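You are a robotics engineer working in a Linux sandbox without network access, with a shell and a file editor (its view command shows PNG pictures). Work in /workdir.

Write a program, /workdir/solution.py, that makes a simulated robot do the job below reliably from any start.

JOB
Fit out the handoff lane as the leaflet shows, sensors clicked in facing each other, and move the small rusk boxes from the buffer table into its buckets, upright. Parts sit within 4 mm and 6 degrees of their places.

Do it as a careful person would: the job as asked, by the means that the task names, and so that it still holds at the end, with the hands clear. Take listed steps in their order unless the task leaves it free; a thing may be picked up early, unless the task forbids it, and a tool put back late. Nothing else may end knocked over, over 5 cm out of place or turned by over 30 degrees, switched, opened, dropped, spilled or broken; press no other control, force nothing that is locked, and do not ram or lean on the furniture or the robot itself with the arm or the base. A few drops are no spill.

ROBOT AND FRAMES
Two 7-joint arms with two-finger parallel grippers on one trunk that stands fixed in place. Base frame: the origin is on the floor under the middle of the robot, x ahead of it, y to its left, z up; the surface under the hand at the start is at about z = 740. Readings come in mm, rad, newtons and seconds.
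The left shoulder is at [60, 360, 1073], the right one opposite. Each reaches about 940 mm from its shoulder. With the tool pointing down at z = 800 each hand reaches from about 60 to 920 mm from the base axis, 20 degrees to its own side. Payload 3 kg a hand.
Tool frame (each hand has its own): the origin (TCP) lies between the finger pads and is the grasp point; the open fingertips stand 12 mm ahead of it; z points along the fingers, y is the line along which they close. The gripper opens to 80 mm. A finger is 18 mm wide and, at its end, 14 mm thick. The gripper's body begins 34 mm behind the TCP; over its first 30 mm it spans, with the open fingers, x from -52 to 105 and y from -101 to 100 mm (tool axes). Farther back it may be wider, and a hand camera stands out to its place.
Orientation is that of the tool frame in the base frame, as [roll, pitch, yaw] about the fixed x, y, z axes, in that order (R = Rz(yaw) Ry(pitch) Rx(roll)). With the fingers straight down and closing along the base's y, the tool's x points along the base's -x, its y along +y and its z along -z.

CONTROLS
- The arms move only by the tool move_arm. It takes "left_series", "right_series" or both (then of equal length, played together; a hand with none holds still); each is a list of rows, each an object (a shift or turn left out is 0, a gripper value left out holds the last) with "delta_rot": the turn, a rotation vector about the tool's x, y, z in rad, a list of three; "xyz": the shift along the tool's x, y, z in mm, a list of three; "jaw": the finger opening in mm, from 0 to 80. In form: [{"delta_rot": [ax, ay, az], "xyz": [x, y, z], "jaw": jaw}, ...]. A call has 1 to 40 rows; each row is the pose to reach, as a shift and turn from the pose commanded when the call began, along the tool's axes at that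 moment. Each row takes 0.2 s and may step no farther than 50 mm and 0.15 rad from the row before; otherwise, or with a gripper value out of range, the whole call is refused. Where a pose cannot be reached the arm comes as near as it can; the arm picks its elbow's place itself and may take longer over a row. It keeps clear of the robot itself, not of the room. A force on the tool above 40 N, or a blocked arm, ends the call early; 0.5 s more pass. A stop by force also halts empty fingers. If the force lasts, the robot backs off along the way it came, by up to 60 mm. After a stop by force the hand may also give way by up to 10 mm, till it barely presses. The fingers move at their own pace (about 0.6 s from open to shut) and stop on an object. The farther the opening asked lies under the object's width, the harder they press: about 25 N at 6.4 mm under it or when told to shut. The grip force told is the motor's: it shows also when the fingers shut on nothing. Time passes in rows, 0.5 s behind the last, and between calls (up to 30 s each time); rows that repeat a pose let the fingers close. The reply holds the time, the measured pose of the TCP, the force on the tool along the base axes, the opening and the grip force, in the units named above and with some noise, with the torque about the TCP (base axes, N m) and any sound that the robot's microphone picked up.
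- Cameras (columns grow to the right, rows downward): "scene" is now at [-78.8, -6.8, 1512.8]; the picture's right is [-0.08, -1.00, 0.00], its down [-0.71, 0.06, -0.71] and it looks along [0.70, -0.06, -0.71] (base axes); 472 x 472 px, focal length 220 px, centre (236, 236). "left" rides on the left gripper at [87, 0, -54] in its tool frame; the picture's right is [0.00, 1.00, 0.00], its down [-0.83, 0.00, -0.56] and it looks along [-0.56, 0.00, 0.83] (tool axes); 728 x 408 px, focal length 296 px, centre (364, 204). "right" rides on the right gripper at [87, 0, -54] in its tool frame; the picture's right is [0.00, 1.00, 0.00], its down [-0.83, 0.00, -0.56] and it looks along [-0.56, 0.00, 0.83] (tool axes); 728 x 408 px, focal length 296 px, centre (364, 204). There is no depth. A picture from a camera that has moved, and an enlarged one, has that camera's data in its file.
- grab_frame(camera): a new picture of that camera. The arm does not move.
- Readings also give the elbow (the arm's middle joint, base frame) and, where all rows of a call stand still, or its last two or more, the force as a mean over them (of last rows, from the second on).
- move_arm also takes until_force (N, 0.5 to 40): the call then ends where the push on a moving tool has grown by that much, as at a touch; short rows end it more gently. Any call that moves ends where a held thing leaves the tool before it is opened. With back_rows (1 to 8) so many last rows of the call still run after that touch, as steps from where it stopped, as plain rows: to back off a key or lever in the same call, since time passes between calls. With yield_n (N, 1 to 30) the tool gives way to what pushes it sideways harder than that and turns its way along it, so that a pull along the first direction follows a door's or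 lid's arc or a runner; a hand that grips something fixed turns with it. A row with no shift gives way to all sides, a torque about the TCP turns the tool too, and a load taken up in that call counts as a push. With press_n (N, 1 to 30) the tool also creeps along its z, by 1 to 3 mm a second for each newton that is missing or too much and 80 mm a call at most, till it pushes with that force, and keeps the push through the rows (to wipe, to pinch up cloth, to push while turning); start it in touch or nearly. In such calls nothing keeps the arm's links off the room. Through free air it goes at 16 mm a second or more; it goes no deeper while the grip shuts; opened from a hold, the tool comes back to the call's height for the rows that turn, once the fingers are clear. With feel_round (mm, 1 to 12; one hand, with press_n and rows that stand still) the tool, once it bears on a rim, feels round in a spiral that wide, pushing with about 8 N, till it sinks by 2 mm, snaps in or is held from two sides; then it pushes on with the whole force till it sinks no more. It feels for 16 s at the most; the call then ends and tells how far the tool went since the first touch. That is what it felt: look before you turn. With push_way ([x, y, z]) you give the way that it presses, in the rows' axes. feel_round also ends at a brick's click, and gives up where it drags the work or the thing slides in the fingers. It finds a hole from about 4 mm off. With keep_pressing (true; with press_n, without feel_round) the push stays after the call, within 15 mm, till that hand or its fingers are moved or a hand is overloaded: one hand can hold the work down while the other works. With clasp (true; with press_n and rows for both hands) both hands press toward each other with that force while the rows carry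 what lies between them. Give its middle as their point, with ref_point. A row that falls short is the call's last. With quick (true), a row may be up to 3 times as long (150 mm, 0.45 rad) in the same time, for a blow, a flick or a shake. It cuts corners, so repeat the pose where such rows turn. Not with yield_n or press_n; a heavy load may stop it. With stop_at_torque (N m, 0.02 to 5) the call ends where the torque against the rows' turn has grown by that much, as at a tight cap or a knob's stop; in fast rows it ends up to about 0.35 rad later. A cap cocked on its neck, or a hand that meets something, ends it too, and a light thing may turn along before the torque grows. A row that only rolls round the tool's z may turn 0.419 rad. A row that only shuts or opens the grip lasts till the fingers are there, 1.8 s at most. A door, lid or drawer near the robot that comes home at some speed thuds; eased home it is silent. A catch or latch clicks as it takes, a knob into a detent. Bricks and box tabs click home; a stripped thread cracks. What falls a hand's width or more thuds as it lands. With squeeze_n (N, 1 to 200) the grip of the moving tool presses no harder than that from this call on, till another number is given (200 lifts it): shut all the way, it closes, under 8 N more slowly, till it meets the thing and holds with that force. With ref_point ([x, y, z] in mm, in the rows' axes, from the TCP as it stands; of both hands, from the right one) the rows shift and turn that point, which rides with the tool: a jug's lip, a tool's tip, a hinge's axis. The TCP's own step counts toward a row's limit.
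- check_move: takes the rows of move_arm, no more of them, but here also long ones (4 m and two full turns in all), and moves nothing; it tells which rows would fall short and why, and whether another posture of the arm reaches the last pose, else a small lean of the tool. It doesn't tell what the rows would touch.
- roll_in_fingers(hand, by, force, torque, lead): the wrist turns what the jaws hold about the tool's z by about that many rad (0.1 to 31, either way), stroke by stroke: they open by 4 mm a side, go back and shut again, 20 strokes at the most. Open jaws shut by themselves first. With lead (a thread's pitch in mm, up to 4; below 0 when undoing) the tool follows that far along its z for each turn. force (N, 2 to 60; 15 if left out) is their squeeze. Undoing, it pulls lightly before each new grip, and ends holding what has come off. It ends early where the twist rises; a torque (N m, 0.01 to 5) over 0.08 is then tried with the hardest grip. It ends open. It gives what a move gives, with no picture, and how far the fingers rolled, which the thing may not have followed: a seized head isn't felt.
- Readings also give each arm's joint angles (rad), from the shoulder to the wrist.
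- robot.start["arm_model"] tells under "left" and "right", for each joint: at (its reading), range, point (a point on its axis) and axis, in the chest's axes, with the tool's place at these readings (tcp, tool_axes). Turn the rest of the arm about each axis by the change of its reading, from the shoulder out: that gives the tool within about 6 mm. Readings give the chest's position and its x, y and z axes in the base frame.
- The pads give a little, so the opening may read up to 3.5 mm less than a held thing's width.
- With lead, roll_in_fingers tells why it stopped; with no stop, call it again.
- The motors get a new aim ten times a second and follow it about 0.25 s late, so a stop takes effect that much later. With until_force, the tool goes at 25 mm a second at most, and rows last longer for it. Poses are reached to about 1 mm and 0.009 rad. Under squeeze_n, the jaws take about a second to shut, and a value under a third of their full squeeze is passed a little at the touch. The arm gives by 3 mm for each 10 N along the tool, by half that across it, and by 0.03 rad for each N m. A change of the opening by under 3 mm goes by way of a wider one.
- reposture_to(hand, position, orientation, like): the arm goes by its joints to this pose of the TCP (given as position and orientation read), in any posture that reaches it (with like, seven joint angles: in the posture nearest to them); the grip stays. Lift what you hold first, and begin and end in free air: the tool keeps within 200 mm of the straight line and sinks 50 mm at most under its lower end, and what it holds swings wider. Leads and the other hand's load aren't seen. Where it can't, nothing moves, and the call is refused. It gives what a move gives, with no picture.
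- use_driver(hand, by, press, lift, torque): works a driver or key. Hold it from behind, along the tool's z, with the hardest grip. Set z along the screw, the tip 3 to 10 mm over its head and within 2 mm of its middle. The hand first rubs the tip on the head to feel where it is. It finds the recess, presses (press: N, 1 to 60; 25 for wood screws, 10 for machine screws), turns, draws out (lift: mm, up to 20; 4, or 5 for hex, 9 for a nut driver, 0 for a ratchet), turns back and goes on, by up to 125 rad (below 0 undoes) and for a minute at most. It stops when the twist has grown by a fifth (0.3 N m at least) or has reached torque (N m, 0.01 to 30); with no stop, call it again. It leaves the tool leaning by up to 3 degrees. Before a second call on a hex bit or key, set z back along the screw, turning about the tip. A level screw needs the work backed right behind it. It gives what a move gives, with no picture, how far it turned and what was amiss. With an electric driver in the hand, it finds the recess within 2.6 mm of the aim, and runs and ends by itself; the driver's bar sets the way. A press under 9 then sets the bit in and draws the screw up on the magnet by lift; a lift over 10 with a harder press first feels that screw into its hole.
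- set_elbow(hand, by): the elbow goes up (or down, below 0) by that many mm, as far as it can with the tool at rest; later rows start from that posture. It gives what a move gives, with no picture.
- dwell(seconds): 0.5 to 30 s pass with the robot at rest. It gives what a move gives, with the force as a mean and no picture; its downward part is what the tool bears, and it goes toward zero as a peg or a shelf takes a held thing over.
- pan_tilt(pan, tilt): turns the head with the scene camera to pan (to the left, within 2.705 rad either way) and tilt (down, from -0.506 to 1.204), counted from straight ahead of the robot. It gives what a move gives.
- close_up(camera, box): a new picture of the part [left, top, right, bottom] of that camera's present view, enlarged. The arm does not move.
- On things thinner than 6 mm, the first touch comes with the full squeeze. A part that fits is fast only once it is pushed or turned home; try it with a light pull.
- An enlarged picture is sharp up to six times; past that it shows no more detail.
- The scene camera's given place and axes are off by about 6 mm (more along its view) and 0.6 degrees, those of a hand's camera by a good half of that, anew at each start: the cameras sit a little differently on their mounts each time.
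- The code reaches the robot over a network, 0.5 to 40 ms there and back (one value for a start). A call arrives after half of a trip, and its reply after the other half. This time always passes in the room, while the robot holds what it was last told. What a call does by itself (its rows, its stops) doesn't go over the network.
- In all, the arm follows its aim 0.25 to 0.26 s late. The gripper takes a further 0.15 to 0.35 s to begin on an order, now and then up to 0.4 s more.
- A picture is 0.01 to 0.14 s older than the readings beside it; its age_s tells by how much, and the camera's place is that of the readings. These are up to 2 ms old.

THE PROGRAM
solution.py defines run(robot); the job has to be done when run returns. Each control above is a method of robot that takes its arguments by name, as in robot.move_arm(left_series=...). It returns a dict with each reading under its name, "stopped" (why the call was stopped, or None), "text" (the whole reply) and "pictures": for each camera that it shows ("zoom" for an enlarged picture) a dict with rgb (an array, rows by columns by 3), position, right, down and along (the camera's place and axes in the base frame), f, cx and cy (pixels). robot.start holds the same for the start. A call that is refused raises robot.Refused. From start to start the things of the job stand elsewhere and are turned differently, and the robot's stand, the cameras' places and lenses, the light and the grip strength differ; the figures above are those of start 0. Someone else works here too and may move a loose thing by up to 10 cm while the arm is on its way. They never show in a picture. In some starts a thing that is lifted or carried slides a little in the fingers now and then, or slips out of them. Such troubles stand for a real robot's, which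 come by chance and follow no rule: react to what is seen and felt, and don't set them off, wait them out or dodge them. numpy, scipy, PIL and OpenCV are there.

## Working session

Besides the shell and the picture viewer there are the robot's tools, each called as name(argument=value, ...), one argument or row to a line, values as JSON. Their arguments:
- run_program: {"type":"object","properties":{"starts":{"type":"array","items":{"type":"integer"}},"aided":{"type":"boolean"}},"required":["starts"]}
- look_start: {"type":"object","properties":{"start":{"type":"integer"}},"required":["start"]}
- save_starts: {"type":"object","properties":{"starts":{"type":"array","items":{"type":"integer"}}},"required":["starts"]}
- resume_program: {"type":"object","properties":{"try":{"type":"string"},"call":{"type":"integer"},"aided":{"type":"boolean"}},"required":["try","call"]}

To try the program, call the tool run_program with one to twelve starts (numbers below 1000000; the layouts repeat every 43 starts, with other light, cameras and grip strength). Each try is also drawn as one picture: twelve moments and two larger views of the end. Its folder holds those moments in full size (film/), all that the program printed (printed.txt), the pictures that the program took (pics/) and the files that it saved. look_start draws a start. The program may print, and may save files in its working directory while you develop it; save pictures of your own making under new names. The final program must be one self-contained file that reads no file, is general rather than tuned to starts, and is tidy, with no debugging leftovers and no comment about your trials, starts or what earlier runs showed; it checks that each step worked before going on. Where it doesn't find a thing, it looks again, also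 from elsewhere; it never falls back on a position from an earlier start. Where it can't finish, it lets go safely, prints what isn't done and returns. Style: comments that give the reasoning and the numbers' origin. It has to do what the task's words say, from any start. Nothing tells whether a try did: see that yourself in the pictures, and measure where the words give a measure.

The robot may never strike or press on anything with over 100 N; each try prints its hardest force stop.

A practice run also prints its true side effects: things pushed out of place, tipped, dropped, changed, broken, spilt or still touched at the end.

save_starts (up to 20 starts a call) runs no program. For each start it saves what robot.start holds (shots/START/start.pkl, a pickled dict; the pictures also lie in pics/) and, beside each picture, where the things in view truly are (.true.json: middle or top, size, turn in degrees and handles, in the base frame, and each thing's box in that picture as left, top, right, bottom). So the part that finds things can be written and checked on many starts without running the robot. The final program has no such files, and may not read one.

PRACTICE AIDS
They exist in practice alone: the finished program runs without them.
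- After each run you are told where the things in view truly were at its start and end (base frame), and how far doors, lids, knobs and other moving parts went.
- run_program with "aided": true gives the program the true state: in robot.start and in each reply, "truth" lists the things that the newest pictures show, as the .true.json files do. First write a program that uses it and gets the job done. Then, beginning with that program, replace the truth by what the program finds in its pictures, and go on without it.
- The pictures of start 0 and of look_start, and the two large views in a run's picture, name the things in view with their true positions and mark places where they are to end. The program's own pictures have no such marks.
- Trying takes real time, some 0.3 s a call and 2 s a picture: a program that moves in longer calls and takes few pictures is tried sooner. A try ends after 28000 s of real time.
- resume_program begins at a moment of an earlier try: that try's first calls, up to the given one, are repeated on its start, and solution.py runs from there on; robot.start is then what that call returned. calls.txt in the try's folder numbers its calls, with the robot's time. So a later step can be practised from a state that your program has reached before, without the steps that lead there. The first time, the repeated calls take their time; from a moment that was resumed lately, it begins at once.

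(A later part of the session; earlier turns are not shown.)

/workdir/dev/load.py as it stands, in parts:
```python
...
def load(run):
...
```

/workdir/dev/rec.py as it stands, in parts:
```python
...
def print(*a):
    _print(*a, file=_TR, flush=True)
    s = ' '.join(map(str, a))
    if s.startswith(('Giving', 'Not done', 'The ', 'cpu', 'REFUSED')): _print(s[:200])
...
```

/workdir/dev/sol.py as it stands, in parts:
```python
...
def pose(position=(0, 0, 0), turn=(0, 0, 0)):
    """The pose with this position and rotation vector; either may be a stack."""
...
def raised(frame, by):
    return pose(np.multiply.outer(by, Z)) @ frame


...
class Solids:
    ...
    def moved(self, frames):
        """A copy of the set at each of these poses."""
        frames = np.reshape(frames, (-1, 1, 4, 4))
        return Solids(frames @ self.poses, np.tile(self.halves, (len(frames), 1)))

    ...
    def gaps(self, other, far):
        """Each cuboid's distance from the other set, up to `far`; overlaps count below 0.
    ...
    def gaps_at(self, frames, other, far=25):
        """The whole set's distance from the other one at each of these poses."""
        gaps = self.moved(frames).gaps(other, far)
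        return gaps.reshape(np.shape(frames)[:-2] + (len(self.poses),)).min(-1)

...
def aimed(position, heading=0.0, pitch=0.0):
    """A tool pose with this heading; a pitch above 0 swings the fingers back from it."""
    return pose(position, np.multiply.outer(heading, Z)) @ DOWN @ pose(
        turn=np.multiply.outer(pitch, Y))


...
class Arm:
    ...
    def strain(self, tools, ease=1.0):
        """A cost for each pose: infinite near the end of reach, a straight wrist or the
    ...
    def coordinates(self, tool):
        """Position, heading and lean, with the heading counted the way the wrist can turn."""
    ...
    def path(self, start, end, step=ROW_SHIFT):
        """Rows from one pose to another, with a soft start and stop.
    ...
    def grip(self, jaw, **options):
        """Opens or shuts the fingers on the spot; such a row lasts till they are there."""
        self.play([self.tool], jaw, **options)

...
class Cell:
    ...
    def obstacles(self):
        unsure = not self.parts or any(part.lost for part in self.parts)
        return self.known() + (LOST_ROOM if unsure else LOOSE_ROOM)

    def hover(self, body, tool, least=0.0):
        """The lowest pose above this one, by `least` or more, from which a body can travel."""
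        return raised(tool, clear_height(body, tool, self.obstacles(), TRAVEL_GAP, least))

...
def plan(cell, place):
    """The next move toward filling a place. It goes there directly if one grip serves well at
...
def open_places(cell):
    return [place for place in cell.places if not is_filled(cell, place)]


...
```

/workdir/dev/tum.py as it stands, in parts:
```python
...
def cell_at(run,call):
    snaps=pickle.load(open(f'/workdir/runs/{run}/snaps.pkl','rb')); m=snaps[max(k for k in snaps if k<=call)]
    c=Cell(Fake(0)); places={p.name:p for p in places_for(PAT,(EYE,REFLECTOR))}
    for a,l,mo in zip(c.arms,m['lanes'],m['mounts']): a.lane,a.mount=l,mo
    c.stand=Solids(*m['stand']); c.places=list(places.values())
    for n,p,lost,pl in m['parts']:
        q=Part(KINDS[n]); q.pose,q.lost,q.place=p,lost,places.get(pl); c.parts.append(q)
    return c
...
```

```bash
cd /workdir && cat src/f_survey.py; cat dev/tum.py dev/t6.py dev/t10.py dev/x4.py dev/rec.py dev/chaos.py
```

```text
# ------------------------------------------------- the lane, the leaflet and the parts

# How well a fit must be borne out: real parts give 0.43 to 0.76, look-alikes up to 0.31.
EVIDENT = 0.37
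GONE = 0.25   # a part at the picture's border gives as little as 0.32, a bare place under 0.2
# How far a resting part may be from a guess at it: shifts, then turns.
RESTING = (2.0, 2.0, 0.7, 0.004, 0.004, 0.04)
TUMBLED = (1.5, 1.5, 1.5, 0.03, 0.03, 0.03)
BELT_COLOUR = np.array([60, 64, 69])   # as the hand cameras show it on average
FLOORS = ((BENCH_AREA, BENCH), (BUFFER_AREA, BELT), (HOLDER_AREA, HOLDER_FLOOR))
# A search round makes out small parts to some 130 mm from its middle; these cover the bench.
SEARCH_SPOTS = list(itertools.product((-330, -140, 50), range(-540, 541, 180)))


def find_lane(cell):
    """Places the lane to about 20 mm, from its blue-grey belt in the head camera."""
    for arm in cell.arms:   # back and aside, so that they hide none of it
        arm.move(inv(arm.lane) @ arm.waiting)
        cell.parked.add(arm)
    for pan, tilt in ((0, 0.8), (0.3, 0.65), (-0.3, 0.9), (0, 0.6)):
        cell.robot.pan_tilt(pan=pan, tilt=tilt)
        picture = cell.robot.grab_frame(camera="scene")["pictures"]["scene"]
        camera = pose(picture["position"])
        camera[:3, :3] = np.transpose([picture[axis] for axis in ("right", "down", "along")])
        for score, at in rectangles([View(picture, camera)], (400, 1000, -400, 400), BELT,
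                                    (310, 138), "belt", 8, 1):
            if score > 0.4:   # the belt gives 0.5 to 0.8
                for arm in cell.arms:
                    arm.lane = pose((*at[:2, 3], 0), Z * wrapped(2 * turn_of(at)[2]) / 2)
                return
    raise Trouble("the lane is not in sight")


def balance(arm):
    """Takes out the camera's brightness and cast, and the light's. The belt serves as a grey
    card, as it is matt and even; the steel round it mirrors the lamps."""
    view = arm.view()
    belt = view.pixels(surface((-80, 60, -35, 35, BELT, BELT), 10))
    arm.gains = arm.gains * BELT_COLOUR / np.median(sample(view.rgb, belt[None])[0], axis=0)


def find_sockets(cell, arm):
    """Places the lane to about 3 mm, from the two black socket holes in a hand camera."""
    for distance, heading in ((280, 0), (240, 0.4), (330, -0.4)):
        balance(cell.look((-40, 0, BELT), distance, heading, arms=[arm]))
        view = arm.view()
        holes = [[at[:3, 3] for score, at in rectangles(
            [view], around(x, y, 75), SOCKET_Z, (17, 10.8), "black", 1, 3) if score > 0.55]
            for x, y in SOCKETS]
        for left, right in itertools.product(*holes):
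            dx, dy, _ = left - right
            if abs(np.hypot(dx, dy) - 2 * SOCKET_Y) < 12:
                arm.lane = (arm.lane @ pose((left + right) / 2, Z * np.arctan2(-dx, dy))
                            @ pose((-SOCKET_X, 0, -SOCKET_Z)))
                return
    raise Trouble("the %s camera does not find the sockets" % arm.side)


def calibrate(cell, arm):
    """Measures the lane's pose and the camera's mount together, to some 0.2 mm.

    The parts have only about 0.5 mm of play, while the mount is off by several. Views of the
    sockets from three sides tell the one from the other; views of each socket in turn, with
    the hand held alike, fix the lane's turn.
    """
    side = np.sign(arm.shoulder[1])
    near, far = ((SOCKET_X, way * SOCKET_Y, SOCKET_Z) for way in (side, -side))
    wide, enlarged = [], []
    for sockets, distance, heading, slope in (
            ([near, far], 180, 0, 0.3), ([far], 180, 0, 0.9), ([near], 180, 0, 0.9),
            ([near], 150, 1.2 * side, 0.5), ([near], 150, -1.5 * side, 0.5),
            ([far], 150, -1.5 * side, 0.5)):
        cell.look(np.mean(sockets, 0), distance, heading, slope, [arm])
        wide.append((arm.view(), arm.tool))
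        enlarged += [(arm.view(CORNERS * (20, 20, 0) + socket), arm.tool) for socket in sockets]

    def frames(change):
        lane, mount = pose(change[:3], Z * change[3]), arm.mount @ pose(change[4:7], change[7:])
        return [inv(tool @ mount) @ lane for tool in tools]

    change = np.zeros(10)
    spread = np.array([4, 4, 0.3, 0.02, 4, 4, 5, 0.008, 0.008, 0.008])
    for narrowing, shots, model in ((1, wide, LANE_EDGES), (0.3, wide + enlarged, LANE_EDGES),
                                    (0.2, enlarged, SOCKET_EDGES)):
        views, tools = zip(*shots)
        for view, frame in zip(views, frames(change)):
            view.camera = inv(frame)
        edges = [model[view.shows(model[:, 0], FIXTURES)] for view in views]
        views, tools, edges = zip(*(shot for shot in zip(views, tools, edges) if len(shot[2]) > 5))
        change, agreement = align(views, edges, frames, change, narrowing * spread)
    if agreement.mean() < 0.55:   # a true fit gives about 0.7
        raise Trouble("the %s camera's views of the lane do not agree" % arm.side)
    arm.lane = arm.lane @ pose(change[:3], Z * change[3])
    arm.mount = arm.mount @ pose(change[4:7], change[7:])


def find_leaflet(view):
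    """The leaflet's pose, or None: first by the colours of its plan, then by its ruling."""
    boxes = sum(view.colour(colour) for colour in BOXES)
    lightness = view.rgb.min(2)
    paper = ramp(lightness / np.percentile(lightness, 95), 0.5, 0.7)
    x, y, turn = np.reshape(np.meshgrid(
        np.arange(150, 340, 4), np.arange(-700, -380, 2), np.arange(-0.2, 0.21, 0.04)), (3, -1))
    tries = pose(np.c_[x, y, np.full(len(x), BENCH)], np.outer(turn, Z))
    scores = 1.0
    for layer, points in ((boxes, on_plan(ROWS, (-50, -30, 0, 30, 50))),
                          (1 - boxes, on_plan((78, 0, -78), (-BOX_PITCH, 0, BOX_PITCH))),
                          (1 - paper, on_plan(range(-120, 121, 30), (RAIL_Y, -RAIL_Y))),
                          (paper, on_plan(range(-60, 121, 30), (125, -125)))):
        pixels = np.clip(view.pixels(apply(tries, points)).round(), 0, view.size - 1).astype(int)
        scores = scores * (layer * view.clear())[pixels[..., 1], pixels[..., 0]].mean(1)
    if scores.max() < 0.7:   # the plan gives 0.9 or more, the other panels up to 0.6
        return None
    x, y, turn = (values[scores > 0.97 * scores.max()].mean() for values in (x, y, turn))

    def placed(change):
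        return pose((x, y, BENCH), Z * turn) @ pose((*change[:2], 0), Z * change[2])

    change = np.zeros(3)
    for narrowing in (1, 0.25):
        edges = SHEET_EDGES[view.shows(apply(placed(change) @ SHEET, SHEET_EDGES[:, 0]), FIXTURES)]
        change, _ = align(
            [view], [edges], lambda change: [inv(view.camera) @ placed(change) @ SHEET],
            change, narrowing * np.array([4, 3, 0.05]))
    return placed(change)


def read_leaflet(cell):
    """The boxes' colours, row by row from the machine end and from left to right, and the
    sensors from left to right, as the leaflet's plan shows them."""
    def share(colour, x, y):
        points = apply(leaflet, on_plan(x + np.linspace(-10, 10, 5), y + np.linspace(-8, 8, 5)))
        return sample(view.colour(colour), view.pixels(points)[None]).mean()

    for y, distance, heading in ((-400, 330, 0), (-500, 380, 0), (-450, 330, -0.4), (-330, 400, 0)):
        arm = cell.look((305, y, 860), distance, heading, 0.9, [cell.right])
        leaflet = find_leaflet(arm.view())
        if leaflet is None:
            continue
        view = arm.view(apply(leaflet, on_plan((-160, 160), (-150, 150))))
        shares = np.array([[[share(colour, x, y) for colour in BOXES]
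                            for y in (BOX_PITCH, 0, -BOX_PITCH)] for x in ROWS])
        orange = [share("orange", *socket) for socket in SOCKETS]
        if shares.max(2).min() > 0.6 and np.ptp(orange) > 0.25:
            cell.stand = STAND.moved(leaflet)
            pattern = [[list(BOXES.values())[index] for index in row] for row in shares.argmax(2)]
            return pattern, (EYE, REFLECTOR) if orange[1] > orange[0] else (REFLECTOR, EYE)
    raise Trouble("the leaflet cannot be read")


def is_free(cell, kind, at):
    """Whether a part could be there without cutting into anything known."""
    return kind.solids.gaps_at(at, cell.known(), 1) > -4


def upright_fits(cell, kind, views, area):
    """Fits of a kind to each rectangle in the area that could be its top or a mark on its top."""
    fits = []
    for (bounds, floor), (colour, span) in itertools.product(FLOORS, kind.patches):
        span = np.reshape(span, (3, 2))
        size, top = np.ptp(span[:2], axis=1), np.r_[span[:2].mean(1), span[2, 1]]
        common = np.c_[np.maximum(area[::2], bounds[::2]), np.minimum(area[1::2], bounds[1::2])]
        if colour == "print" or min(size) < 5 or np.any(np.diff(common) < 1):
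            continue
        for _, at in rectangles(views, common.ravel(), floor + top[2], size, colour, count=8):
            for turn in (0, np.pi) if len(kind.twins) == 1 else (0,):
                guess = at @ pose(turn=Z * turn) @ pose(-top)
                if is_free(cell, kind, guess):
                    fits.append(fit(kind, guess, views, RESTING, cell.known()))
    return fits


def fits_any_way(cell, kind, guesses, views, *but):
    """Fits to these guesses at how a part's core lies, with each end of it as the top."""
    return [fit(kind, guess @ flip, views, TUMBLED, cell.known(*but))
            for guess in guesses for flip in kind.flips]


def adopt(cell, kind, fits):
    """Takes the best of these fits for lost parts of that kind, and returns those parts."""
    found = []
    for at, evidence, _ in sorted(fits, key=lambda found: -found.weight):
        wanted = [part for part in cell.parts if part.lost and part.kind is kind]
        if wanted and evidence > EVIDENT and is_free(cell, kind, at):
            found.append(min(wanted, key=lambda part: norm(part.middle - at[:3, 3])))
            found[-1].pose, found[-1].lost = at, False
    return found


def lost_kinds(cell):
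    return list(dict.fromkeys(part.kind for part in cell.parts if part.lost))


def examine(cell, part):
    """Looks at a part closely, from two sides a quarter turn apart: from afar a sensor's front
    and back look alike, and a tilt is unsure."""
    corners = part.solids.corners().reshape(-1, 3)
    views = [cell.look(part.middle, 220, heading, 0.5).view(corners) for heading in (-0.8, 0.8)]
    fits = fits_any_way(cell, part.kind, [part.pose], views, part)
    best = max(fits, key=lambda found: found.weight)
    part.pose, part.lost = best.pose, best.evidence < EVIDENT


def is_laden(cell, part):
    """Whether it is a bucket with boxes in their places. It cannot move without them, and too
    little of it shows to judge it by."""
    return part.kind is BUCKET and any(
        other.solids.gaps(part.solids, 2).min() < 2
        for other in cell.parts if other.place and other.kind in BOXES.values())


def review(cell, views, parts, gone=EVIDENT):
    """Measures anew those of these parts that the views show well. One that is borne out by less
    than `gone` counts as lost, and one that has left its place as loose."""
    for part in parts:
        if part.lost or is_laden(cell, part):
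            continue
        others, points = cell.known(part), apply(part.pose, part.kind.paint[part.kind.colour][0])
        showing = [view for view in views if view.shows(points, others)[
            ~part.solids.hide(view.eye, points, -0.4)].mean() > (0.35 if part.place else 0.5)]
        if showing:
            at, evidence, _ = fit(part.kind, part.pose, showing, RESTING, others)
            if evidence < gone:
                part.lost, part.place = True, None
            elif evidence > EVIDENT and not (part.place and part.place.holds(at)):
                part.pose, part.place = at, None


def map_parts(cell):
    """Finds the lane's parts on the bench beside it and the boxes on the buffer table."""
    for kinds, area, spots in (
            ((BUCKET, RAIL, EYE, REFLECTOR), (-330, 260, -660, 30),
             ((80, -230, 0), (100, -480, 0), (-180, -470, 0), (-200, -150, 0))),
            (BOXES.values(), BUFFER_AREA, ((-80, 320, 0), (80, 320, 0), (0, 320, -1.5)))):
        views = [cell.look((x, y, 800), 270, heading).view() for x, y, heading in spots]
        for kind in kinds:
            for part in adopt(cell, kind, upright_fits(cell, kind, views, area)):
                if kind in (EYE, REFLECTOR):
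                    examine(cell, part)


def search_round(cell, x, y, twist):
    """Looks round a point, from five sides, for parts that were moved or have fallen.

    What has fallen may hide other parts or may have knocked them over, so the search comes
    both before and after the check of those.
    """
    def pick_out():
        for kind in lost_kinds(cell):
            fits = [fit(kind, part.pose, views, 2 * np.array(RESTING), cell.known())
                    for part in cell.parts if part.lost and part.kind is kind]
            fits += upright_fits(cell, kind, views, area)
            guesses = tumbled(kind, views, strange_edges(views, cell.known()), cell.known())
            yield from adopt(cell, kind, fits + fits_any_way(cell, kind, guesses, views))

    area = around(x, y, 200)
    views = [cell.look((x, y, 800), 270, heading + twist, slope).view()
             for heading, slope in ((0, 0), (-0.5, 0.5), (-1.6, 0.4), (0.5, 0.5), (1.6, 0.4))]
    found = list(pick_out())
    others = [part for part in cell.parts
              if not part.lost and part not in found and within(part.middle, area)]
    review(cell, views, others)
    if any(part.lost for part in others):
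        found += pick_out()
    for part in found:
        examine(cell, part)


def search(cell):
    """Looks for lost parts, first where they were last and then ever farther away."""
    cell.searches += 1
    twist = 0.4 * np.sin(2 * cell.searches)   # a repeated search looks from other sides
    visited = []
    while any(part.lost for part in cell.parts):
        last = [part.middle[:2] for part in cell.parts if part.lost]
        spots = [spot for spot in last + sorted(SEARCH_SPOTS, key=lambda spot: norm(spot - last[0]))
                 if all(norm(np.subtract(spot, other)) > 70 for other in visited)]
        if not spots:
            return
        visited.append(spots[0])
        search_round(cell, *spots[0], twist)
from off import *
def cell_at(run,call):
    snaps=pickle.load(open(f'/workdir/runs/{run}/snaps.pkl','rb')); m=snaps[max(k for k in snaps if k<=call)]
    c=Cell(Fake(0)); places={p.name:p for p in places_for(PAT,(EYE,REFLECTOR))}
    for a,l,mo in zip(c.arms,m['lanes'],m['mounts']): a.lane,a.mount=l,mo
    c.stand=Solids(*m['stand']); c.places=list(places.values())
    for n,p,lost,pl in m['parts']:
        q=Part(KINDS[n]); q.pose,q.lost,q.place=p,lost,places.get(pl); c.parts.append(q)
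    return c
if __name__=='__main__':
  ims=[]
  for run,call,lo,hi in [('016_start1',175,176,182),('016_start8',232,233,238),('016_start8',92,93,101),('016_start0',442,443,448),('016_start0',133,134,140),('016_start0',167,168,174),('016_start4',80,48,55)]:
    c=cell_at(run,call); V=views_of(run,c,lo,hi); t0=time.time(); known=c.known()
    ed=strange_edges(V,known); print(run,call,len(V),len(ed),'%.1f'%(time.time()-t0))
    for p in c.parts:
        if p.lost:
            t0=time.time(); gs=tumbled(p.kind,V,ed,known); t1=time.time()
            F=[[fit(p.kind,g@f,V,(1.5,1.5,1.5,.03,.03,.03),known) for f in p.kind.flips] for g in gs]; fits=[max(f,key=lambda f:f[2]) for f in F]; print('   flips',[('%.2f %.0f'%f[1:]) for f in F[0]])
            print('  ',p.kind.name,'%.1f %.1f'%(t1-t0,time.time()-t1),[('%.2f %.0f'%(e,w),apply(a,p.kind.middle).round().tolist()) for a,e,w in fits])
            a=max(fits,key=lambda f:f[2])[0]; print('    up',a[:3,2])
            row=show(p.kind,a,V,n=3,k=2,half=100); ims+=row+[np.zeros_like(row[0])]*(3-len(row))
  grid(ims,6,0.6)
from tum import *
def case(run):
    c=cell_at(run,10**6); pl={p.name:p for p in c.places}
    for q,(n,p,lost,place) in zip(c.parts,pickle.load(open(f'/workdir/dev/case_{run}.pkl','rb'))): q.pose,q.lost,q.place=p,lost,pl.get(place)
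    return c
def aside(c,m):
    up=m.part.pose[2,:3]; rest=max(m.part.kind.rests,key=lambda r:r[2,:3]@up); spots=spare_poses(m.part.kind,[rest],c.known())
    costs=tool_costs([m.arm],spots,m.grip,np.full(len(spots),m.width),c.known()); return spots[costs.argmin()]
def sim(c,verbose=False):
    for place in c.places:
        for k in range(6):
            if is_filled(c,place): break
            t0=time.time()
            try: m=plan(c,place)
            except Trouble as e: print('  !!',place.name,e); return
            if not np.isfinite(m.cost): print('  !! inf',place.name); return
            g=m.grip
            if m.width is None: print('    drag',m.part.kind.name,'cost %.1f'%m.cost,(m.goal-m.part.pose)[:3,3],m.arm.side,(m.part.pose@g)[:3,2],(m.part.pose@g)[:3,1],'%.0fs'%(time.time()-t0))
            if m.goal is None: print('    aside',m.part.kind.name,'cost %.1f w %.1f'%(m.cost,m.width)); m=m._replace(goal=aside(c,m))
            if verbose or not place.holds(m.goal) or m.part.pose[2,2]<0.99 or m.cost>8: print('   ',place.name,'cost %.1f'%m.cost,m.arm.side,m.part.kind.name,m.part.middle.round(),m.part.pose[:3,2],'->',m.goal[:3,3].round(),m.goal[:3,2],'w',m.width,g[:3,3].round(),np.degrees(lean_of(np.array([m.part.pose,m.goal])@g)).round(),'%.1fs'%(time.time()-t0))
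            m.part.pose=m.goal
if __name__=='__main__':
    for st in sys.argv[1:]:
        run='017_start'+st; print(run); sim(case(run) if st!='1' else cell_at(run,10**6))
from t6 import *
for run in sys.argv[1:]:
    print(run); sim(cell_at(run,10**6))
_R = None; _ALL = [False]
def _wrap(name, show):
    f = globals()[name]
    def g(*a, **k):
        r = f(*a, **k); show(r, *a, **k); return r
    globals()[name] = g
def _n(): return '[%d]' % (len(_R.log) - 1)
def _plan(m, cell, place):
    g = m.grip; _R.snap(cell)
    print(_n(), '==', place.name, m.arm.side, m.part.kind.name, 'from', m.part.pose[:3, 3].round(), 'to', 'aside' if m.goal is None else m.goal[:3, 3].round(), 'cost %.1f w %.0f lean %.0f' % (m.cost, m.width or 0, np.degrees(lean_of(m.part.pose @ g))), g[:3, 3].round())
_wrap('plan', _plan)
def _fit(r, kind, guess, views, spread, others, tool=None, scale=1.0):
    if len(views) == 1 or _ALL[0]:
        P = pose(apply(guess, kind.middle)) if tool is None else tool
        d = inv(P) @ r[0] @ inv(guess) @ P
        print('    ', _n(), 'fit', 'hand' if tool is not None else '    ', kind.name, 'ev %.2f' % r[1], d[:3, 3], turn_of(d) * 1e3)
        _R.note(**{'fit%d' % len(_R.log[-1][2].get('note', {})): (kind.name, guess, r[0], r[1], views[0].camera)})
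_wrap('fit', _fit)
_play = Arm.play
def _playp(s, tools, jaw=None, **o):
    ok = _play(s, tools, jaw, **o)
    txt = [l[:200] for l in s.readings['text'].split('\n') if not l.startswith(('left_', 'right_', 'left joints', 'right joints', 'time', 'chest', 'head'))]; txt = [l.replace('the force on the tool changed by as much as was asked; the commanded pose now lies on the row\'s line, as far along as the tool got', 'touch') for l in txt]
    if o or txt or not ok or jaw == 0:
        print('    ', _n(), {k: v for k, v in o.items() if k != 'push_way'}, 'err', s.tool[:3, 3] - tools[-1][:3, 3], 'F', s.force.round(1), 'jaw', s.jaw, txt or '', 'z %.1f' % (s.tool @ s.load.in_hand)[2, 3] if s.load else '')
    return ok
Arm.play = _playp
_trim = Arm.trim
def _trimp(s, tool, point):
    n = len(_R.log); _trim(s, tool, point)
    print('    ', _n(), 'trim', len(_R.log) - n, apply(s.tool, point) - apply(tool, point), turn_of(s.tool @ inv(tool)) * 1e3)
Arm.trim = _trimp
_run, _prepare, _review, _search = run, prepare, review, search_round
def prepare(cell):
    _R.restore(cell) if _SNAP else _prepare(cell)
    _R.snap(cell); print(_n(), 'prepared; lane', cell.left.lane[:2, 3], 'lost', [p.kind.name for p in cell.parts if p.lost]); _R.cell = cell
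def review(cell, views, parts, *a):
    was = [p for p in parts if not p.lost]; _review(cell, views, parts, *a)
    for p in was:
        if p.lost: print('    ', _n(), 'review lost', p.kind.name, p.middle.round())
def search_round(cell, x, y, twist):
    lost = [p for p in cell.parts if p.lost]; _R.snap(cell)
    print(_n(), '?? search', round(x), round(y), [p.kind.name for p in lost]); _search(cell, x, y, twist); _R.snap(cell)
    for p in cell.parts:
        if p in lost or p.lost: print('   ', _n(), '??', p.kind.name, 'LOST' if p.lost else 'at %s up %s' % (p.middle.round(), p.pose[:3, 2]))
def _ex(r, cell, p): print('    ', _n(), 'examined', p.kind.name, 'LOST' if p.lost else '', p.middle.round(), p.pose[:3, 2])
_wrap('examine', _ex)
_work = work
def work(cell):
    try: _work(cell)
    except Trouble: raise
    except Exception: print(_tb.format_exc()); _print('EXC', _tb.format_exc()[-60:].strip()); raise
for _m in ('raise_elbow', 'unwind'):
    def _w(s, f=getattr(Arm, _m), m=_m):
        q = np.array(s.readings[s.side + '_joint angles']); t = s.tool; f(s)
        print('    ', _n(), 'ELBOW', m, s.side, q, '->', np.array(s.readings[s.side + '_joint angles']), 'moved', (s.tool - t)[:3, 3], s.readings['text'][:0])
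    setattr(Arm, _m, _w)
def run(robot):
    global _R
    robot = _R = Recorder(robot)
    try:
        _run(robot)
    except Exception:
        _tb.print_exc(); print(_tb.format_exc())
    robot.dump()
import pickle as _pk, time as _tm, traceback as _tb, base64 as _b64, zlib as _zl
np.set_printoptions(suppress=True, precision=2, floatmode="fixed", sign=" ", linewidth=200)
_TR = open('trace.txt', 'w'); _print = print
def print(*a):
    _print(*a, file=_TR, flush=True)
    s = ' '.join(map(str, a))
    if s.startswith(('Giving', 'Not done', 'The ', 'cpu', 'REFUSED')): _print(s[:200])
_SNAP = _pk.loads(_zl.decompress(_b64.b64decode(_SNAP))) if _SNAP else None
_KINDS = {k.name: k for k in [BUCKET, RAIL, EYE, REFLECTOR, *BOXES.values()]}
class Recorder:
    def __init__(s, robot):
        s.r = robot; s.start = dict(robot.start); s.Refused = robot.Refused; s.snaps = {}; s.first = 0; s.t0 = _tm.time()
        if _SNAP:
            s.start = {**_SNAP['start'], **s.start, 'pictures': {k: dict(p, rgb=np.zeros((408, 728, 3))) for k, p in _SNAP['start']['pictures'].items()}}
            s.first = _SNAP['call']
        s.log = [('start', {}, s.strip(s.start))] + [('skipped', {}, {'pictures': {}})] * s.first
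    def strip(s, o):
        o = dict(o); o['pictures'] = {k: {a: b for a, b in p.items() if a != 'rgb'} for k, p in o.get('pictures', {}).items()}
        return o
    def __getattr__(s, name):
        def call(**kw):
            try: o = getattr(s.r, name)(**kw)
            except s.r.Refused as e:
                print('REFUSED', name, e); raise
            s.log.append((name, kw, s.strip(o))); s.log[-1][2]['wall'] = _tm.time() - s.t0; return o
        return call
    def note(s, **kw): s.log[-1][2].setdefault('note', {}).update(kw)
    def snap(s, cell):
        s.snaps[len(s.log) - 1] = dict(lanes=[a.lane for a in cell.arms], mounts=[a.mount for a in cell.arms], gains=[a.gains for a in cell.arms], stand=(cell.stand.poses, cell.stand.halves),
            parts=[(p.kind.name, p.pose, p.lost, p.place and p.place.name) for p in cell.parts], parked=[a in cell.parked for a in cell.arms])
    def restore(s, c):
        m = _SNAP
        pat = [[BOXES[{'y': 'yellow', 'r': 'red', 'b': 'blue'}[q]] for q in r] for r in 'yby rrb ybr bry'.split()]
        places = places_for(pat, (EYE, REFLECTOR))
        for a, l, mo, pk in zip(c.arms, m['lanes'], m['mounts'], m['parked']):
            a.lane, a.mount = l, mo
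            if pk: c.parked.add(a)
        for a, g in zip(c.arms, m.get('gains', ())): a.gains = g
        c.stand = Solids(*m['stand'])
        for n, p, lost, pl in m['parts']:
            q = Part(_KINDS[n]); q.pose, q.lost = p, lost; q.place = {x.name: x for x in places}.get(pl); c.parts.append(q)
        c.places = places
    def dump(s):
        _pk.dump(s.log, open('log.pkl', 'wb')); _pk.dump(s.snaps, open('snaps.pkl', 'wb'))
        if s.snaps:
            m = dict(s.snaps[min(s.snaps)]); m['parts'] = [p[:3] for p in m['parts']]; _pk.dump(m, open('map.pkl', 'wb'))
        print('cpu %.0f wall %.0f' % (_tm.process_time(), _tm.time() - s.t0))

_steer, _play2 = Cell.steer, Arm.play
_RNG = np.random.default_rng(); _CH = {'on': False}
_P = dict(bucket=0.35, rail=0.5, eye=0.6, reflector=0.6)
def _steerc(s, arm, goal, jaw=None):
    _CH['on'] = False
    if arm.load and not getattr(arm.load, 'dropped', 0) and norm((goal - arm.tool)[:2, 3]) > 60 and _RNG.random() < _P.get(arm.load.kind.name, 0.25):
        arm.load.dropped = 1; _CH['on'] = True
    _steer(s, arm, goal, jaw); _CH['on'] = False
def _playc(s, tools, jaw=None, **o):
    if not (_CH['on'] and s.load and norm((tools[-1] - s.tool)[:2, 3]) > 50): return _play2(s, tools, jaw, **o)
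    _CH['on'] = False
    k = _RNG.integers(max(1, len(tools) - 3)); start = s.tool
    steps = inv(start) @ np.array(tools[:min(40, k + 4)])
    rows = [{"xyz": q[:3, 3].tolist(), "delta_rot": turn_of(q).tolist()} for q in steps]
    rows[min(k, len(rows) - 1)]['jaw'] = min(80, s.held_at + 14)
    print(_n(), 'CHAOS drop', s.load.kind.name, tools[k][:3, 3].round())
    s.readings.update(s.robot.move_arm(**{s.side + "_series": rows}))
    s.readings.update(s.robot.move_arm(**{s.side + "_series": [{'jaw': 0}]}))
    return _play2(s, [s.tool], jaw, **o)
Cell.steer, Arm.play = _steerc, _playc
```

```bash
cd /workdir && grep -n "" runs/036_start308/trace.txt | sed -n 1,400p | grep -B12 -A6 -m1 "no free way" | cut -c1-220; cat dev/off.py dev/tr.sh dev/build.py
```

```text
52:     [164] {'until_force': 15.0} err [-0.30  0.90  0.80] F [-1.10 -0.50 -1.20] jaw 3.4  z 760.5
53:     [168] fit hand bucket ev 0.79 [-0.18 -0.05 -0.52] [ 0.53  2.58  4.55]
54:     [168] fit hand bucket ev 0.80 [-0.06  0.07 -0.57] [ 3.68 -0.81  3.17]
55:     [170] trim 1 [ 0.00  0.02 -0.50] [-1.32 -3.28 -1.55]
56:     [171] {'until_force': 10.0} err [ 0.60  0.20  1.40] F [-0.80  1.30  1.00] jaw 3.4  z 780.4
57:     [173] {'until_force': 15.0} err [ 0.40  0.05  0.10] F [-0.30 -0.60 -0.60] jaw 27.4  
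58:     [176] fit      bucket ev 0.81 [ 0.47  0.03  0.23] [-4.64 -4.53  1.03]
59:[176] == bucket 4 right bucket from [ 145.00 -237.00  740.00] to [-117.00    0.00  780.00] cost 5.2 w 4 lean 23 [ 10.00  63.00  30.00]
60:     [178] fit      bucket ev 0.84 [ 0.65  0.23 -0.21] [ 0.39 -1.24 -4.06]
61:     [180] {'until_force': 5.0} err [ 0.76  0.44 -0.40] F [ 0.40  0.50 -0.20] jaw 27.5  
62:     [181] {'squeeze_n': 200} err [ 0.00  0.00  0.00] F [ 0.30 -0.40 -0.40] jaw 3.3  
63:     [182] {'until_force': 15.0} err [-0.30 -1.10 -0.80] F [-0.90  0.10 -2.00] jaw 3.3  z 759.0
64:Setback: no free way for the right hand
65:No spare spot reached: no free way for the right hand
66:     [183] {'until_force': 5.0} err [  0.70   0.30  14.98] F [ 0.30 -0.10  0.10] jaw 3.3 ['stopped in row 10 (right hand): touch'] z 740.2
67:     [185] {'until_force': 15.0} err [-1.45  0.35 -0.50] F [-0.30  0.10  0.00] jaw 27.3  
68:[187] ?? search 146 -238 ['bucket']
69:     [202] examined bucket  [ 145.00 -238.00  756.00] [-0.00 -0.00  1.00]
70:    [202] ?? bucket at [ 145.00 -238.00  756.00] up [-0.00 -0.00  1.00]
import sys; sys.path.insert(0,'/workdir/dev')
from load import *
class Fake:
    def __init__(s,st): s.start=pickle.load(open(f'/workdir/shots/{st}/start.pkl','rb'))
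KINDS={k.name:k for k in [BUCKET,RAIL,EYE,REFLECTOR,*BOXES.values()]}
PAT=[[BOXES[{'y':'yellow','r':'red','b':'blue'}[c]] for c in r] for r in 'yby rrb ybr bry'.split()]
def cell_of(run):
    m=pickle.load(open(glob.glob(f'/workdir/runs/{run}/map.pkl')[0],'rb')); st=int(run.split('start')[1])
    c=Cell(Fake(st if st<12 else 0))
    for a,l,mo in zip(c.arms,m['lanes'],m['mounts']): a.lane,a.mount=l,mo
    c.stand=Solids(*m['stand'])
    for n,p,lost in m['parts']:
        q=Part(KINDS[n]); q.pose,q.lost=p,lost; c.parts.append(q)
    return c
def simulate(c,verbose=True):
    out=[]
    for place in places_for(PAT,(EYE,REFLECTOR)):
        for k in range(5):
            t0=time.time()
            try: m=plan(c,place)
            except Trouble as e: print('  !!',place.name,e); break
            g=m.part.kind.grips[m.grip]; a,b=m.part.pose@g,m.goal@g; w=m.part.kind.widths[m.grip]
            gp=[hand(w+OPENING).gaps_at(t,c.known(m.part)) for t in (a,b)]
            direct=norm(m.goal[:2,3]-place.pose[:2,3])<1
            if verbose or not direct or m.cost>7: print('  %-20s %s %-10s cost %.1f w %2.0f at'%(place.name,m.arm.side[0],'' if direct else 'STAGE '+m.part.kind.name,m.cost,w),g[:3,3].round(),'lean %.0f head %.0f>%.0f gaps %.1f %.1f fall %.0f  %.1fs'%(np.degrees(lean_of(a)),np.degrees(m.arm.coordinates(a)[3]),np.degrees(m.arm.coordinates(b)[3]),*gp,0,time.time()-t0))
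            m.part.pose=m.goal
            if direct: m.part.pose=place.pose; m.part.place=place; break
if __name__=='__main__':
    for r in sys.argv[2:]:
        c=cell_of(r); print(r,c.left.lane[:2,3].round()); simulate(c,int(sys.argv[1]))
def views_of(run,c,lo=0,hi=10**6,wide=True):
    log,E=load(run)
    out=[]
    for e in E:
        if e['side'] in('left','right') and lo<=e['call']<=hi and (not wide or e['p']['f']<400):
            a=c.arms[e['side']=='right']; v=mkview(e,a.lane,a.mount); v.call=e['call']; v.file=e['p']['file']; out.append(v)
    return out
def show(kind,at,V,n=6,k=4,half=50,others=NOTHING):
    ims=[]
    for v in V:
        u=v.pixels(apply(at,kind.middle)[None])[0]
        if v.inside(u,10):
            pts=apply(at,kind.edges[:,0]); pts=pts[v.shows(pts,kind.solids.moved(at)+others)]
            im=cv2.copyMakeBorder(draw(v,pts,k=k,r=1),*[half*k]*4,0); a,b=(u*k).astype(int); ims.append(im[b:b+2*half*k,a:a+2*half*k])
    return ims[:n]
#!/bin/bash
# tr.sh run [from-line-pattern]: short trace
grep -E '==|Setback|CHAOS|\?\?|Giving|Traceback|Error|review lost' runs/$1/trace.txt | sed -E 's/ +/ /g; s/\.00//g; s/\[ /[/g' | cut -c1-${2:-150}
"""build.py [--resume run call] [tail files...] : src/*.py (+ dev tails) -> solution.py"""
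import sys,glob,pickle,base64,zlib
txt=''.join(open(f).read() for f in sorted(glob.glob('/workdir/src/*.py')))
open('/workdir/dev/sol.py','w').write(txt)
args=sys.argv[1:]; snap=None
if args[:1]==['--resume']:
    run,call=args[1],int(args[2]); args=args[3:]
    snaps=pickle.load(open(f'/workdir/runs/{run}/snaps.pkl','rb'))
    k=max(c for c in snaps if c<=call); print('snapshot of call',k)
    snap=dict(snaps[k]); snap['start']=pickle.load(open(f'/workdir/runs/{run}/log.pkl','rb'))[0][2]; snap['call']=call
if args: txt+='\n\n_SNAP=%r\n'%(base64.b64encode(zlib.compress(pickle.dumps(snap))).decode() if snap else None)
for t in args: txt+='\n\n'+open(t).read()
open('/workdir/solution.py','w').write(txt)
```

```bash
cd /workdir && cp -r src src_v22 && cat > dev/t21.py <<'EOF'
from tum import *
run=sys.argv[1]; call=int(sys.argv[2]); at=int(sys.argv[3])
log=pickle.load(open(f'/workdir/runs/{run}/log.pkl','rb'))
snaps=pickle.load(open(f'/workdir/runs/{run}/snaps.pkl','rb'))
c=cell_at(run,call)
for a in c.arms: a.readings.update({k:v for k,v in log[call][2].items() if k!='pictures'})
c.left.shoulder=np.add(log[0][2]['chest position'],log[0][2]['arm_model']['left']['point'][0])
for k in range(call+1):
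    c.left.readings.update({k:v for k,v in log[k][2].items() if k!='pictures'})
place=open_places(c)[0]; m=plan(c,place); print(place.name,m.cost,m.arm.side,m.grip[:3,3],m.goal[:3,3])
for k in range(at+1):
    c.left.readings.update({k:v for k,v in log[k][2].items() if k!='pictures'})
arm,part=m.arm,m.part
arm.load=part; part.in_hand=inv(m.grip); arm.held_at=arm.jaw
print('tool',arm.tool, 'pred',part.pose@m.grip)
body=arm.body(); ob=c.obstacles()
start=c.hover(body,arm.tool); print('start',start[:3,3],'gap',body.gaps_at(start,ob,30), body.moved(start).gaps(ob,30).round(1))
goal=c.hover(body,raised(m.goal,20)@m.grip); print('goal',goal[:3,3],body.gaps_at(goal,ob,30),arm.coordinates(start),arm.coordinates(goal))
tools=arm.path(start,goal,12)
print(body.gaps_at(tools,ob,14).round(1)); print(arm.strain(tools,0.4).round(1))
def via(tool, back, upright):
    tool = pose(X * back * min(0, -120 - tool[0, 3])) @ tool
    return aimed(tool[:3, 3], 0.6 * arm.coordinates(tool)[3]) if upright else tool
for d in (0, False), (1, False), (1, True), (0.3, True), (0, True):
  for lift in (0,45):
    height = max(start[2, 3], goal[2, 3]) + lift
    up, over = (raised(tool, height - tool[2, 3]) for tool in (start, goal))
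    wp=[up, via(up, *d), via(over, *d), over, goal]
    wp=[b for a,b in zip([start]+wp,wp) if abs(a-b).max()>1e-3]
    print(d,lift)
    for a,b in zip([start]+wp,wp):
        t=arm.path(a,b,12); print('    ',body.gaps_at(t,ob,14).round(0)[:14].astype(int), 'inf' if np.isinf(arm.strain(t,0.4)).any() else '')
EOF
cd dev && python build.py >/dev/null; python t21.py 036_start308 176 182
```

```text
bucket 4 5.2395191145451925 right [ 9.5  63.25 30.  ] [-117.    0.  780.]
tool [[  -0.92    0.02    0.39  134.62]
 [   0.02    1.     -0.01 -300.8 ]
 [  -0.39    0.     -0.92  788.8 ]
 [   0.      0.      0.      1.  ]] pred [[  -0.92    0.02    0.38  133.78]
 [   0.02    1.     -0.01 -300.41]
 [  -0.38   -0.     -0.92  770.25]
 [   0.      0.      0.      1.  ]]
start [ 134.62 -300.8   848.8 ] gap 8.084970601800848 [30.  30.  30.  30.  30.  30.  30.  30.  30.  30.  30.  30.  30.   8.1 26.7  8.4 26.7  8.1]
goal [-126.5   -63.25  848.  ] 15.0 [ 134.62 -300.8   848.8    -0.02    0.     -0.4 ] [-126.5   -63.25  848.      0.      0.     -0.39]
[  5.8   0.3   2.9  11.7  14.   14.   14.   14.   14.    7.7   3.9   5.   12.3   5.5   5.5   5.5   5.4   5.4   5.4   5.3   5.3   5.3   5.2   2.6  -6.2 -13.9 -12.7  -4.8   3.1   7.1  12.6  14. ]
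[0.4 0.3 0.3 0.3 0.4 0.4 0.5 0.5 0.6 0.6 0.6 0.6 0.7 0.7 0.7 0.7 0.8 0.8 0.8 0.8 0.8 0.8 0.8 0.8 0.8 0.8 0.8 0.8 0.8 0.8 0.8 0.8]
(0, False) 0
     [ 6  0  3 12 14 14 14 14 14  8  4  5 12  6] 
     [14 14] 
(0, False) 45
     [8 8 8 8 8 8] 
     [ 6  0  3 12 14 14 14 14 14 14 14 14 14 14] 
     [14 14 14 14 14 14] 
(1, False) 0
     [ 8  8  9 14 14 14 14 14 14 14 14 14 14 14] inf
     [ 14  14  12   1  -1  -1  -1  -1 -10 -10  -9  -8  -8  -7] inf
     [14 14] 
(1, False) 45
     [8 8 8 8 8 8] 
     [ 8  8  9 14 14 14 14 14 14 14 14 14 14 14] 
     [14 14 14 14 14 14 14 14 14 14 14 14 14 14] 
     [14 14 14 14 14 14] 
(1, True) 0
     [ 8  8  9 14 13 13 12 11 11 10 10  9  8  8] 
     [  4   4   4   1 -11 -11 -11 -12 -12 -12 -12 -12 -12 -13] 
     [ 5  7 11 14 14] 
     [14 14] 
(1, True) 45
     [8 8 8 8 8 8] 
     [ 8  8  9 14 14 14 14 14 14 14 14 14 14 14] 
     [14 14 14 14 14 14 14 14 14 14 14 14 14 14] 
     [14 14 14 14 14] 
     [14 14 14 14 14 14] 
(0.3, True) 0
     [ 8  8  9 10  8  6  5  4  4] 
     [ 4  4  4  4  4  4  4  4  4  4  4  4 -2 -6] 
     [ 5  7 11 14 14] 
     [14 14] 
(0.3, True) 45
     [8 8 8 8 8 8] 
     [ 8  8  9 14 14 14 14 14 14] 
     [14 14 14 14 14 14 14 14 14 14 14 14 14 14] 
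     [14 14 14 14 14] 
     [14 14 14 14 14 14] 
(0, True) 0
     [8 8 8 6 4 4] inf
     [4 0 4 4 4 4 4 4 4 4 4 4 4 4] inf
     [ 5  7 11 14 14] 
     [14 14] 
(0, True) 45
     [8 8 8 8 8 8] 
     [8 8 8 8 8 8] inf
     [ 6  0  6 14 14 14 14 14 14 14 14 14 14 14] inf
     [14 14 14 14 14] 
     [14 14 14 14 14 14] 
```

```bash
cd /workdir && grep -B14 -A8 -m1 "no free way" runs/036_start435/trace.txt | cut -c1-220; echo ......; grep -B48 -A10 -m1 "does not go in" runs/036_start435/trace.txt | cut -c1-220
```

```text
     [240] ELBOW raise_elbow left [-0.99 -0.84  1.15  2.32  0.76  1.40 -0.23] -> [-0.31 -0.35  0.65  2.37  0.25  1.13  0.19] moved [ 0.10  0.30  0.30] 
     [244] ELBOW raise_elbow left [-0.34  0.50  0.59  1.71  0.08  1.49  0.63] -> [-0.21  0.46  0.43  1.71  0.15  1.50  0.58] moved [ 0.20  0.30  0.30] 
     [247] ELBOW raise_elbow left [-0.17 -0.04  0.51  2.35  0.05  0.92  0.20] -> [-0.17 -0.04  0.51  2.35  0.05  0.92  0.20] moved [ 0.00  0.00 -0.10] 
    [253] ?? rail LOST
[253] ?? search -140 0 ['rail']
     [256] ELBOW raise_elbow left [-0.04  0.66  0.53  1.45  0.12  1.51  0.82] -> [ 0.09  0.62  0.36  1.45  0.22  1.52  0.76] moved [ 0.00  0.00  0.20] 
     [264] fit      rail ev 0.68 [-1.29 -0.17  0.01] [ -3.77  -0.57 -10.42]
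    [264] ?? rail LOST
[264] ?? search -330 180 ['rail']
     [265] ELBOW raise_elbow left [-0.26  0.39  0.85  2.00 -0.49  0.73 -2.68] -> [-0.12  0.34  0.70  2.01 -0.38  0.70 -2.75] moved [-0.10 -0.50  0.10] 
     [278] ELBOW raise_elbow left [-0.11 -0.77  0.64  2.73  0.57  1.17  1.02] -> [ 0.24 -0.66  0.32  2.75  0.34  1.07  1.23] moved [-0.00  0.40  0.40] 
     [288] examined rail  [-176.00   70.00  808.00] [-0.36  0.76  0.54]
    [288] ?? rail at [-176.00   70.00  808.00] up [-0.36  0.76  0.54]
[288] == left rail left rail from [-173.00   63.00  803.00] to [-290.00  230.00  870.00] cost 18.0 w 20 lean 40 [-116.00    5.00   10.00]
Setback: no free way for the left hand
[288] == left rail left rail from [-173.00   63.00  803.00] to [-290.00  230.00  870.00] cost 19.4 w 20 lean 40 [-90.00   8.00  10.00]
     [292] fit      rail ev 0.51 [ 0.66 -0.47 -0.16] [-0.06  0.42  6.00]
     [294] {'until_force': 5.0} err [-0.11 -0.46  1.37] F [ 0.60  0.70 -0.10] jaw 34.4  
     [295] {'squeeze_n': 200} err [-0.90 -2.70  1.80] F [-2.60 -4.40  4.00] jaw 17.2  
     [296] {'until_force': 15.0} err [ 1.20  3.20 -3.00] F [ 0.30 -1.20 -1.30] jaw 15.8  z 818.9
     [299] fit hand rail ev 0.23 [-3.23  0.81 -2.87] [-2.78 22.70  4.72]
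     [299] fit hand rail ev 0.26 [-12.62   0.70   6.20] [-9.07 69.60 -0.37]
Setback: the rail is not in the fingers as it was
......
     [369] fit      rail ev 0.70 [ 0.04  0.22  0.02] [ 0.13 -0.13  2.45]
     [369] fit      blue box ev 0.78 [-0.72  0.42 -0.17] [  0.19   0.75  11.63]
     [369] fit      blue box ev 0.75 [-0.13  0.04  0.06] [ 0.95  0.36 -1.22]
     [371] {'until_force': 5.0} err [ 0.25  0.09  1.03] F [ 0.60  0.60  0.60] jaw 28.0  
     [372] {'squeeze_n': 200} err [ 0.00 -0.10 -0.10] F [ 0.40 -0.40  0.00] jaw 20.1  
     [373] {'until_force': 15.0} err [-0.40 -0.20 -0.50] F [-0.70 -0.10 -1.40] jaw 20.1  z 767.7
     [377] fit hand rail ev 0.82 [-0.13  0.15  0.81] [-3.08 -9.03  2.63]
     [377] fit hand rail ev 0.85 [-1.03  0.19  2.32] [-2.79  5.04  2.21]
     [381] trim 3 [-0.19 -0.30  1.18] [ 2.60  1.17 -2.42]
     [382] {'until_force': 10.0} err [ 0.60  0.80  1.78] F [-1.10 -0.70  6.20] jaw 20.1  z 870.8
     [384] {'until_force': 15.0} err [-0.70 -0.60 -3.40] F [ 0.40  0.50 -0.60] jaw 43.7  
     [387] fit      rail ev 0.78 [-0.30  0.64 -0.00] [-2.61 -0.97  0.27]
[387] == right rail left rail from [-297.00   64.00  870.00] to [  0.00 -87.00 814.00] cost 7.9 w 16 lean 60 [  0.00   0.00  17.00]
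     [392] {'until_force': 5.0} err [ 0.08 -0.50  1.10] F [ 0.30  0.40  0.20] jaw 39.9  
     [393] {'squeeze_n': 200} err [-0.00  0.10  0.00] F [-0.30  0.90  0.40] jaw 15.7  
     [394] {'until_force': 15.0} err [ 0.70  0.90 -0.40] F [-0.10  0.20 -1.10] jaw 15.7  z 889.6
     [397] ELBOW unwind left [-0.19 -0.47 -0.14  2.57 -0.07  1.04 -0.29] -> [-0.72 -0.50  0.36  2.56  0.20  1.05 -0.51] moved [-0.20 -0.00  0.30] 
     [399] fit hand rail ev 0.51 [ 0.99 -0.10 -1.66] [ 2.12 65.97 -4.19]
     [399] fit hand rail ev 0.24 [-12.69  -0.35  -4.30] [   5.89 -228.86  -11.19]
     [401] trim 1 [-0.04 -0.23  0.75] [-2.46 -1.03  1.60]
     [402] {'until_force': 10.0} err [-0.60  0.10 17.25] F [-0.10  0.20  0.80] jaw 15.7 ['stopped in row 7 (left hand): touch'] z 830.2
     [403] {'press_n': 10.0, 'feel_round': 3} err [-0.70 -2.40 -0.50] F [ 0.80  0.60  6.30] jaw 15.7 ['the left tool went since the first touch: [-0.6, -2.7, -0.4]'] z 829.7
     [404] {'until_force': 20.0} err [-0.90  0.40 -3.91] F [-0.80 -0.20 -0.40] jaw 15.7  z 835.8
     [405] ELBOW raise_elbow left [ 0.07  0.94  0.64  1.50 -1.20  0.71 -1.84] -> [ 0.46  0.81  0.12  1.54 -0.69  0.49 -2.05] moved [ 0.80 -0.30  0.10] 
     [408] fit hand rail ev 0.58 [ 0.36  0.12 -0.68] [-1.82 20.02  4.18]
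     [408] fit hand rail ev 0.41 [-16.43   0.17 -10.95] [-0.58  9.56  1.58]
     [409] trim 0 [ 0.21  0.07 -0.28] [-0.32 -2.06 -2.01]
     [410] {'until_force': 10.0} err [ 1.00 -0.10 17.42] F [-1.60 -0.40  1.60] jaw 15.7 ['stopped in row 7 (left hand): touch'] z 830.4
     [411] {'press_n': 10.0, 'feel_round': 3} err [ 0.60 -2.00 -0.60] F [ 2.00  0.10  7.90] jaw 15.7 ['the left tool went since the first touch: [0.3, -2.1, -0.6]'] z 829.8
     [412] {'until_force': 20.0} err [-1.60  0.20 -4.99] F [-0.70 -0.20 -0.10] jaw 15.7  z 833.7
     [415] fit hand rail ev 0.63 [ 0.23  0.01 -0.53] [-0.30  8.65  0.59]
     [415] fit hand rail ev 0.34 [-15.32   0.10 -11.07] [  1.46 -62.38  -3.01]
     [417] trim 1 [ 0.17  0.04 -0.41] [-2.32  0.29  4.40]
     [418] {'until_force': 10.0} err [ 0.60 -1.40 17.69] F [-0.40 -0.30  0.70] jaw 15.7 ['stopped in row 7 (left hand): touch'] z 830.7
     [419] {'press_n': 10.0, 'feel_round': 3} err [ 0.30 -2.60 -0.80] F [ 0.00 -0.50  7.80] jaw 15.7 ['the left tool went since the first touch: [0.0, -3.2, -0.6]'] z 829.9
     [420] {'until_force': 20.0} err [-1.10 -0.20 -2.40] F [ 0.20  0.10 -0.40] jaw 15.7  z 836.2
     [423] fit hand rail ev 0.73 [ 0.33 -0.05 -0.74] [-0.08 15.76 -0.30]
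     [423] fit hand rail ev 0.49 [-9.69  0.03 -6.69] [ 0.60 -5.17 -1.34]
     [424] trim 0 [ 0.00 -0.46 -0.30] [ 1.31 -1.47  1.34]
     [425] {'until_force': 10.0} err [  0.00   0.00  18.10] F [-1.00 -0.40  1.10] jaw 15.9 ['stopped in row 7 (left hand): touch'] z 831.1
     [426] {'press_n': 10.0, 'feel_round': 3} err [-0.10 -3.10 -0.90] F [ 1.30 -0.20  6.80] jaw 15.9 ['the left tool went since the first touch: [-0.4, -3.0, -0.5]'] z 830.2
     [427] {'until_force': 20.0} err [-0.70  0.90 -4.29] F [-0.50 -0.80 -0.80] jaw 15.9  z 834.4
     [430] fit hand rail ev 0.73 [ 0.23 -0.03 -0.51] [-0.30  4.48  0.39]
     [430] fit hand rail ev 0.45 [-15.01   0.03  -8.57] [ -0.13 -17.32   0.43]
     [432] trim 1 [ 0.45  0.47  0.37] [ 2.10 -4.96 -1.75]
     [433] {'until_force': 10.0} err [ 0.20 -1.30 18.17] F [ 0.10  0.20  0.70] jaw 15.9 ['stopped in row 7 (left hand): touch'] z 831.2
     [434] {'press_n': 10.0, 'feel_round': 3} err [-1.30 -1.00 -0.90] F [ 1.20 -1.40  6.60] jaw 15.9 ['the left tool went since the first touch: [-1.0, -1.9, -0.6]'] z 830.3
     [435] {'until_force': 20.0} err [-0.90 -0.50 -3.90] F [ 0.00 -1.00 -1.20] jaw 15.9  z 835.5
Setback: the rail does not go in
     [439] {'until_force': 5.0} err [  1.40   0.40  17.86] F [ 0.10 -0.30 -0.90] jaw 15.9 ['stops so far: 1, the hardest at 40 N', 'stopped in row 29 (left hand): the force on the tool passed its limit at 40 N (the readi
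     [440] {} err [ 0.00  0.00  0.00] F [-0.40 -0.60 -1.30] jaw 21.8 ['stops so far: 1, the hardest at 40 N'] 
     [441] {'until_force': 15.0} err [-0.01 -0.29  0.00] F [ 0.50 -0.10  0.60] jaw 21.8 ['stops so far: 1, the hardest at 40 N'] 
     [442] {} err [-0.35  1.25  0.00] F [ 0.30 -0.20  1.10] jaw 21.8 ['stops so far: 1, the hardest at 40 N'] 
     [443] {} err [ 0.00  0.00  0.00] F [-0.70  0.70 -0.20] jaw 80.0 ['stops so far: 1, the hardest at 40 N'] 
[443] ?? search -289 69 ['rail']
     [444] {} err [-0.50 -0.90 -0.50] F [ 0.00 -0.30 -0.10] jaw 80.0 ['stops so far: 1, the hardest at 40 N'] 
     [445] {} err [ 1.32 -0.56  1.05] F [-0.10 -0.10  0.10] jaw 80.0 ['stops so far: 1, the hardest at 40 N'] 
     [447] {} err [-0.59  0.51 -0.10] F [-0.90 -0.40  0.00] jaw 80.0 ['stops so far: 1, the hardest at 40 N'] 
     [449] {} err [ 0.29 -0.88  0.05] F [-0.30 -0.20 -0.90] jaw 80.0 ['stops so far: 1, the hardest at 40 N'] 
```

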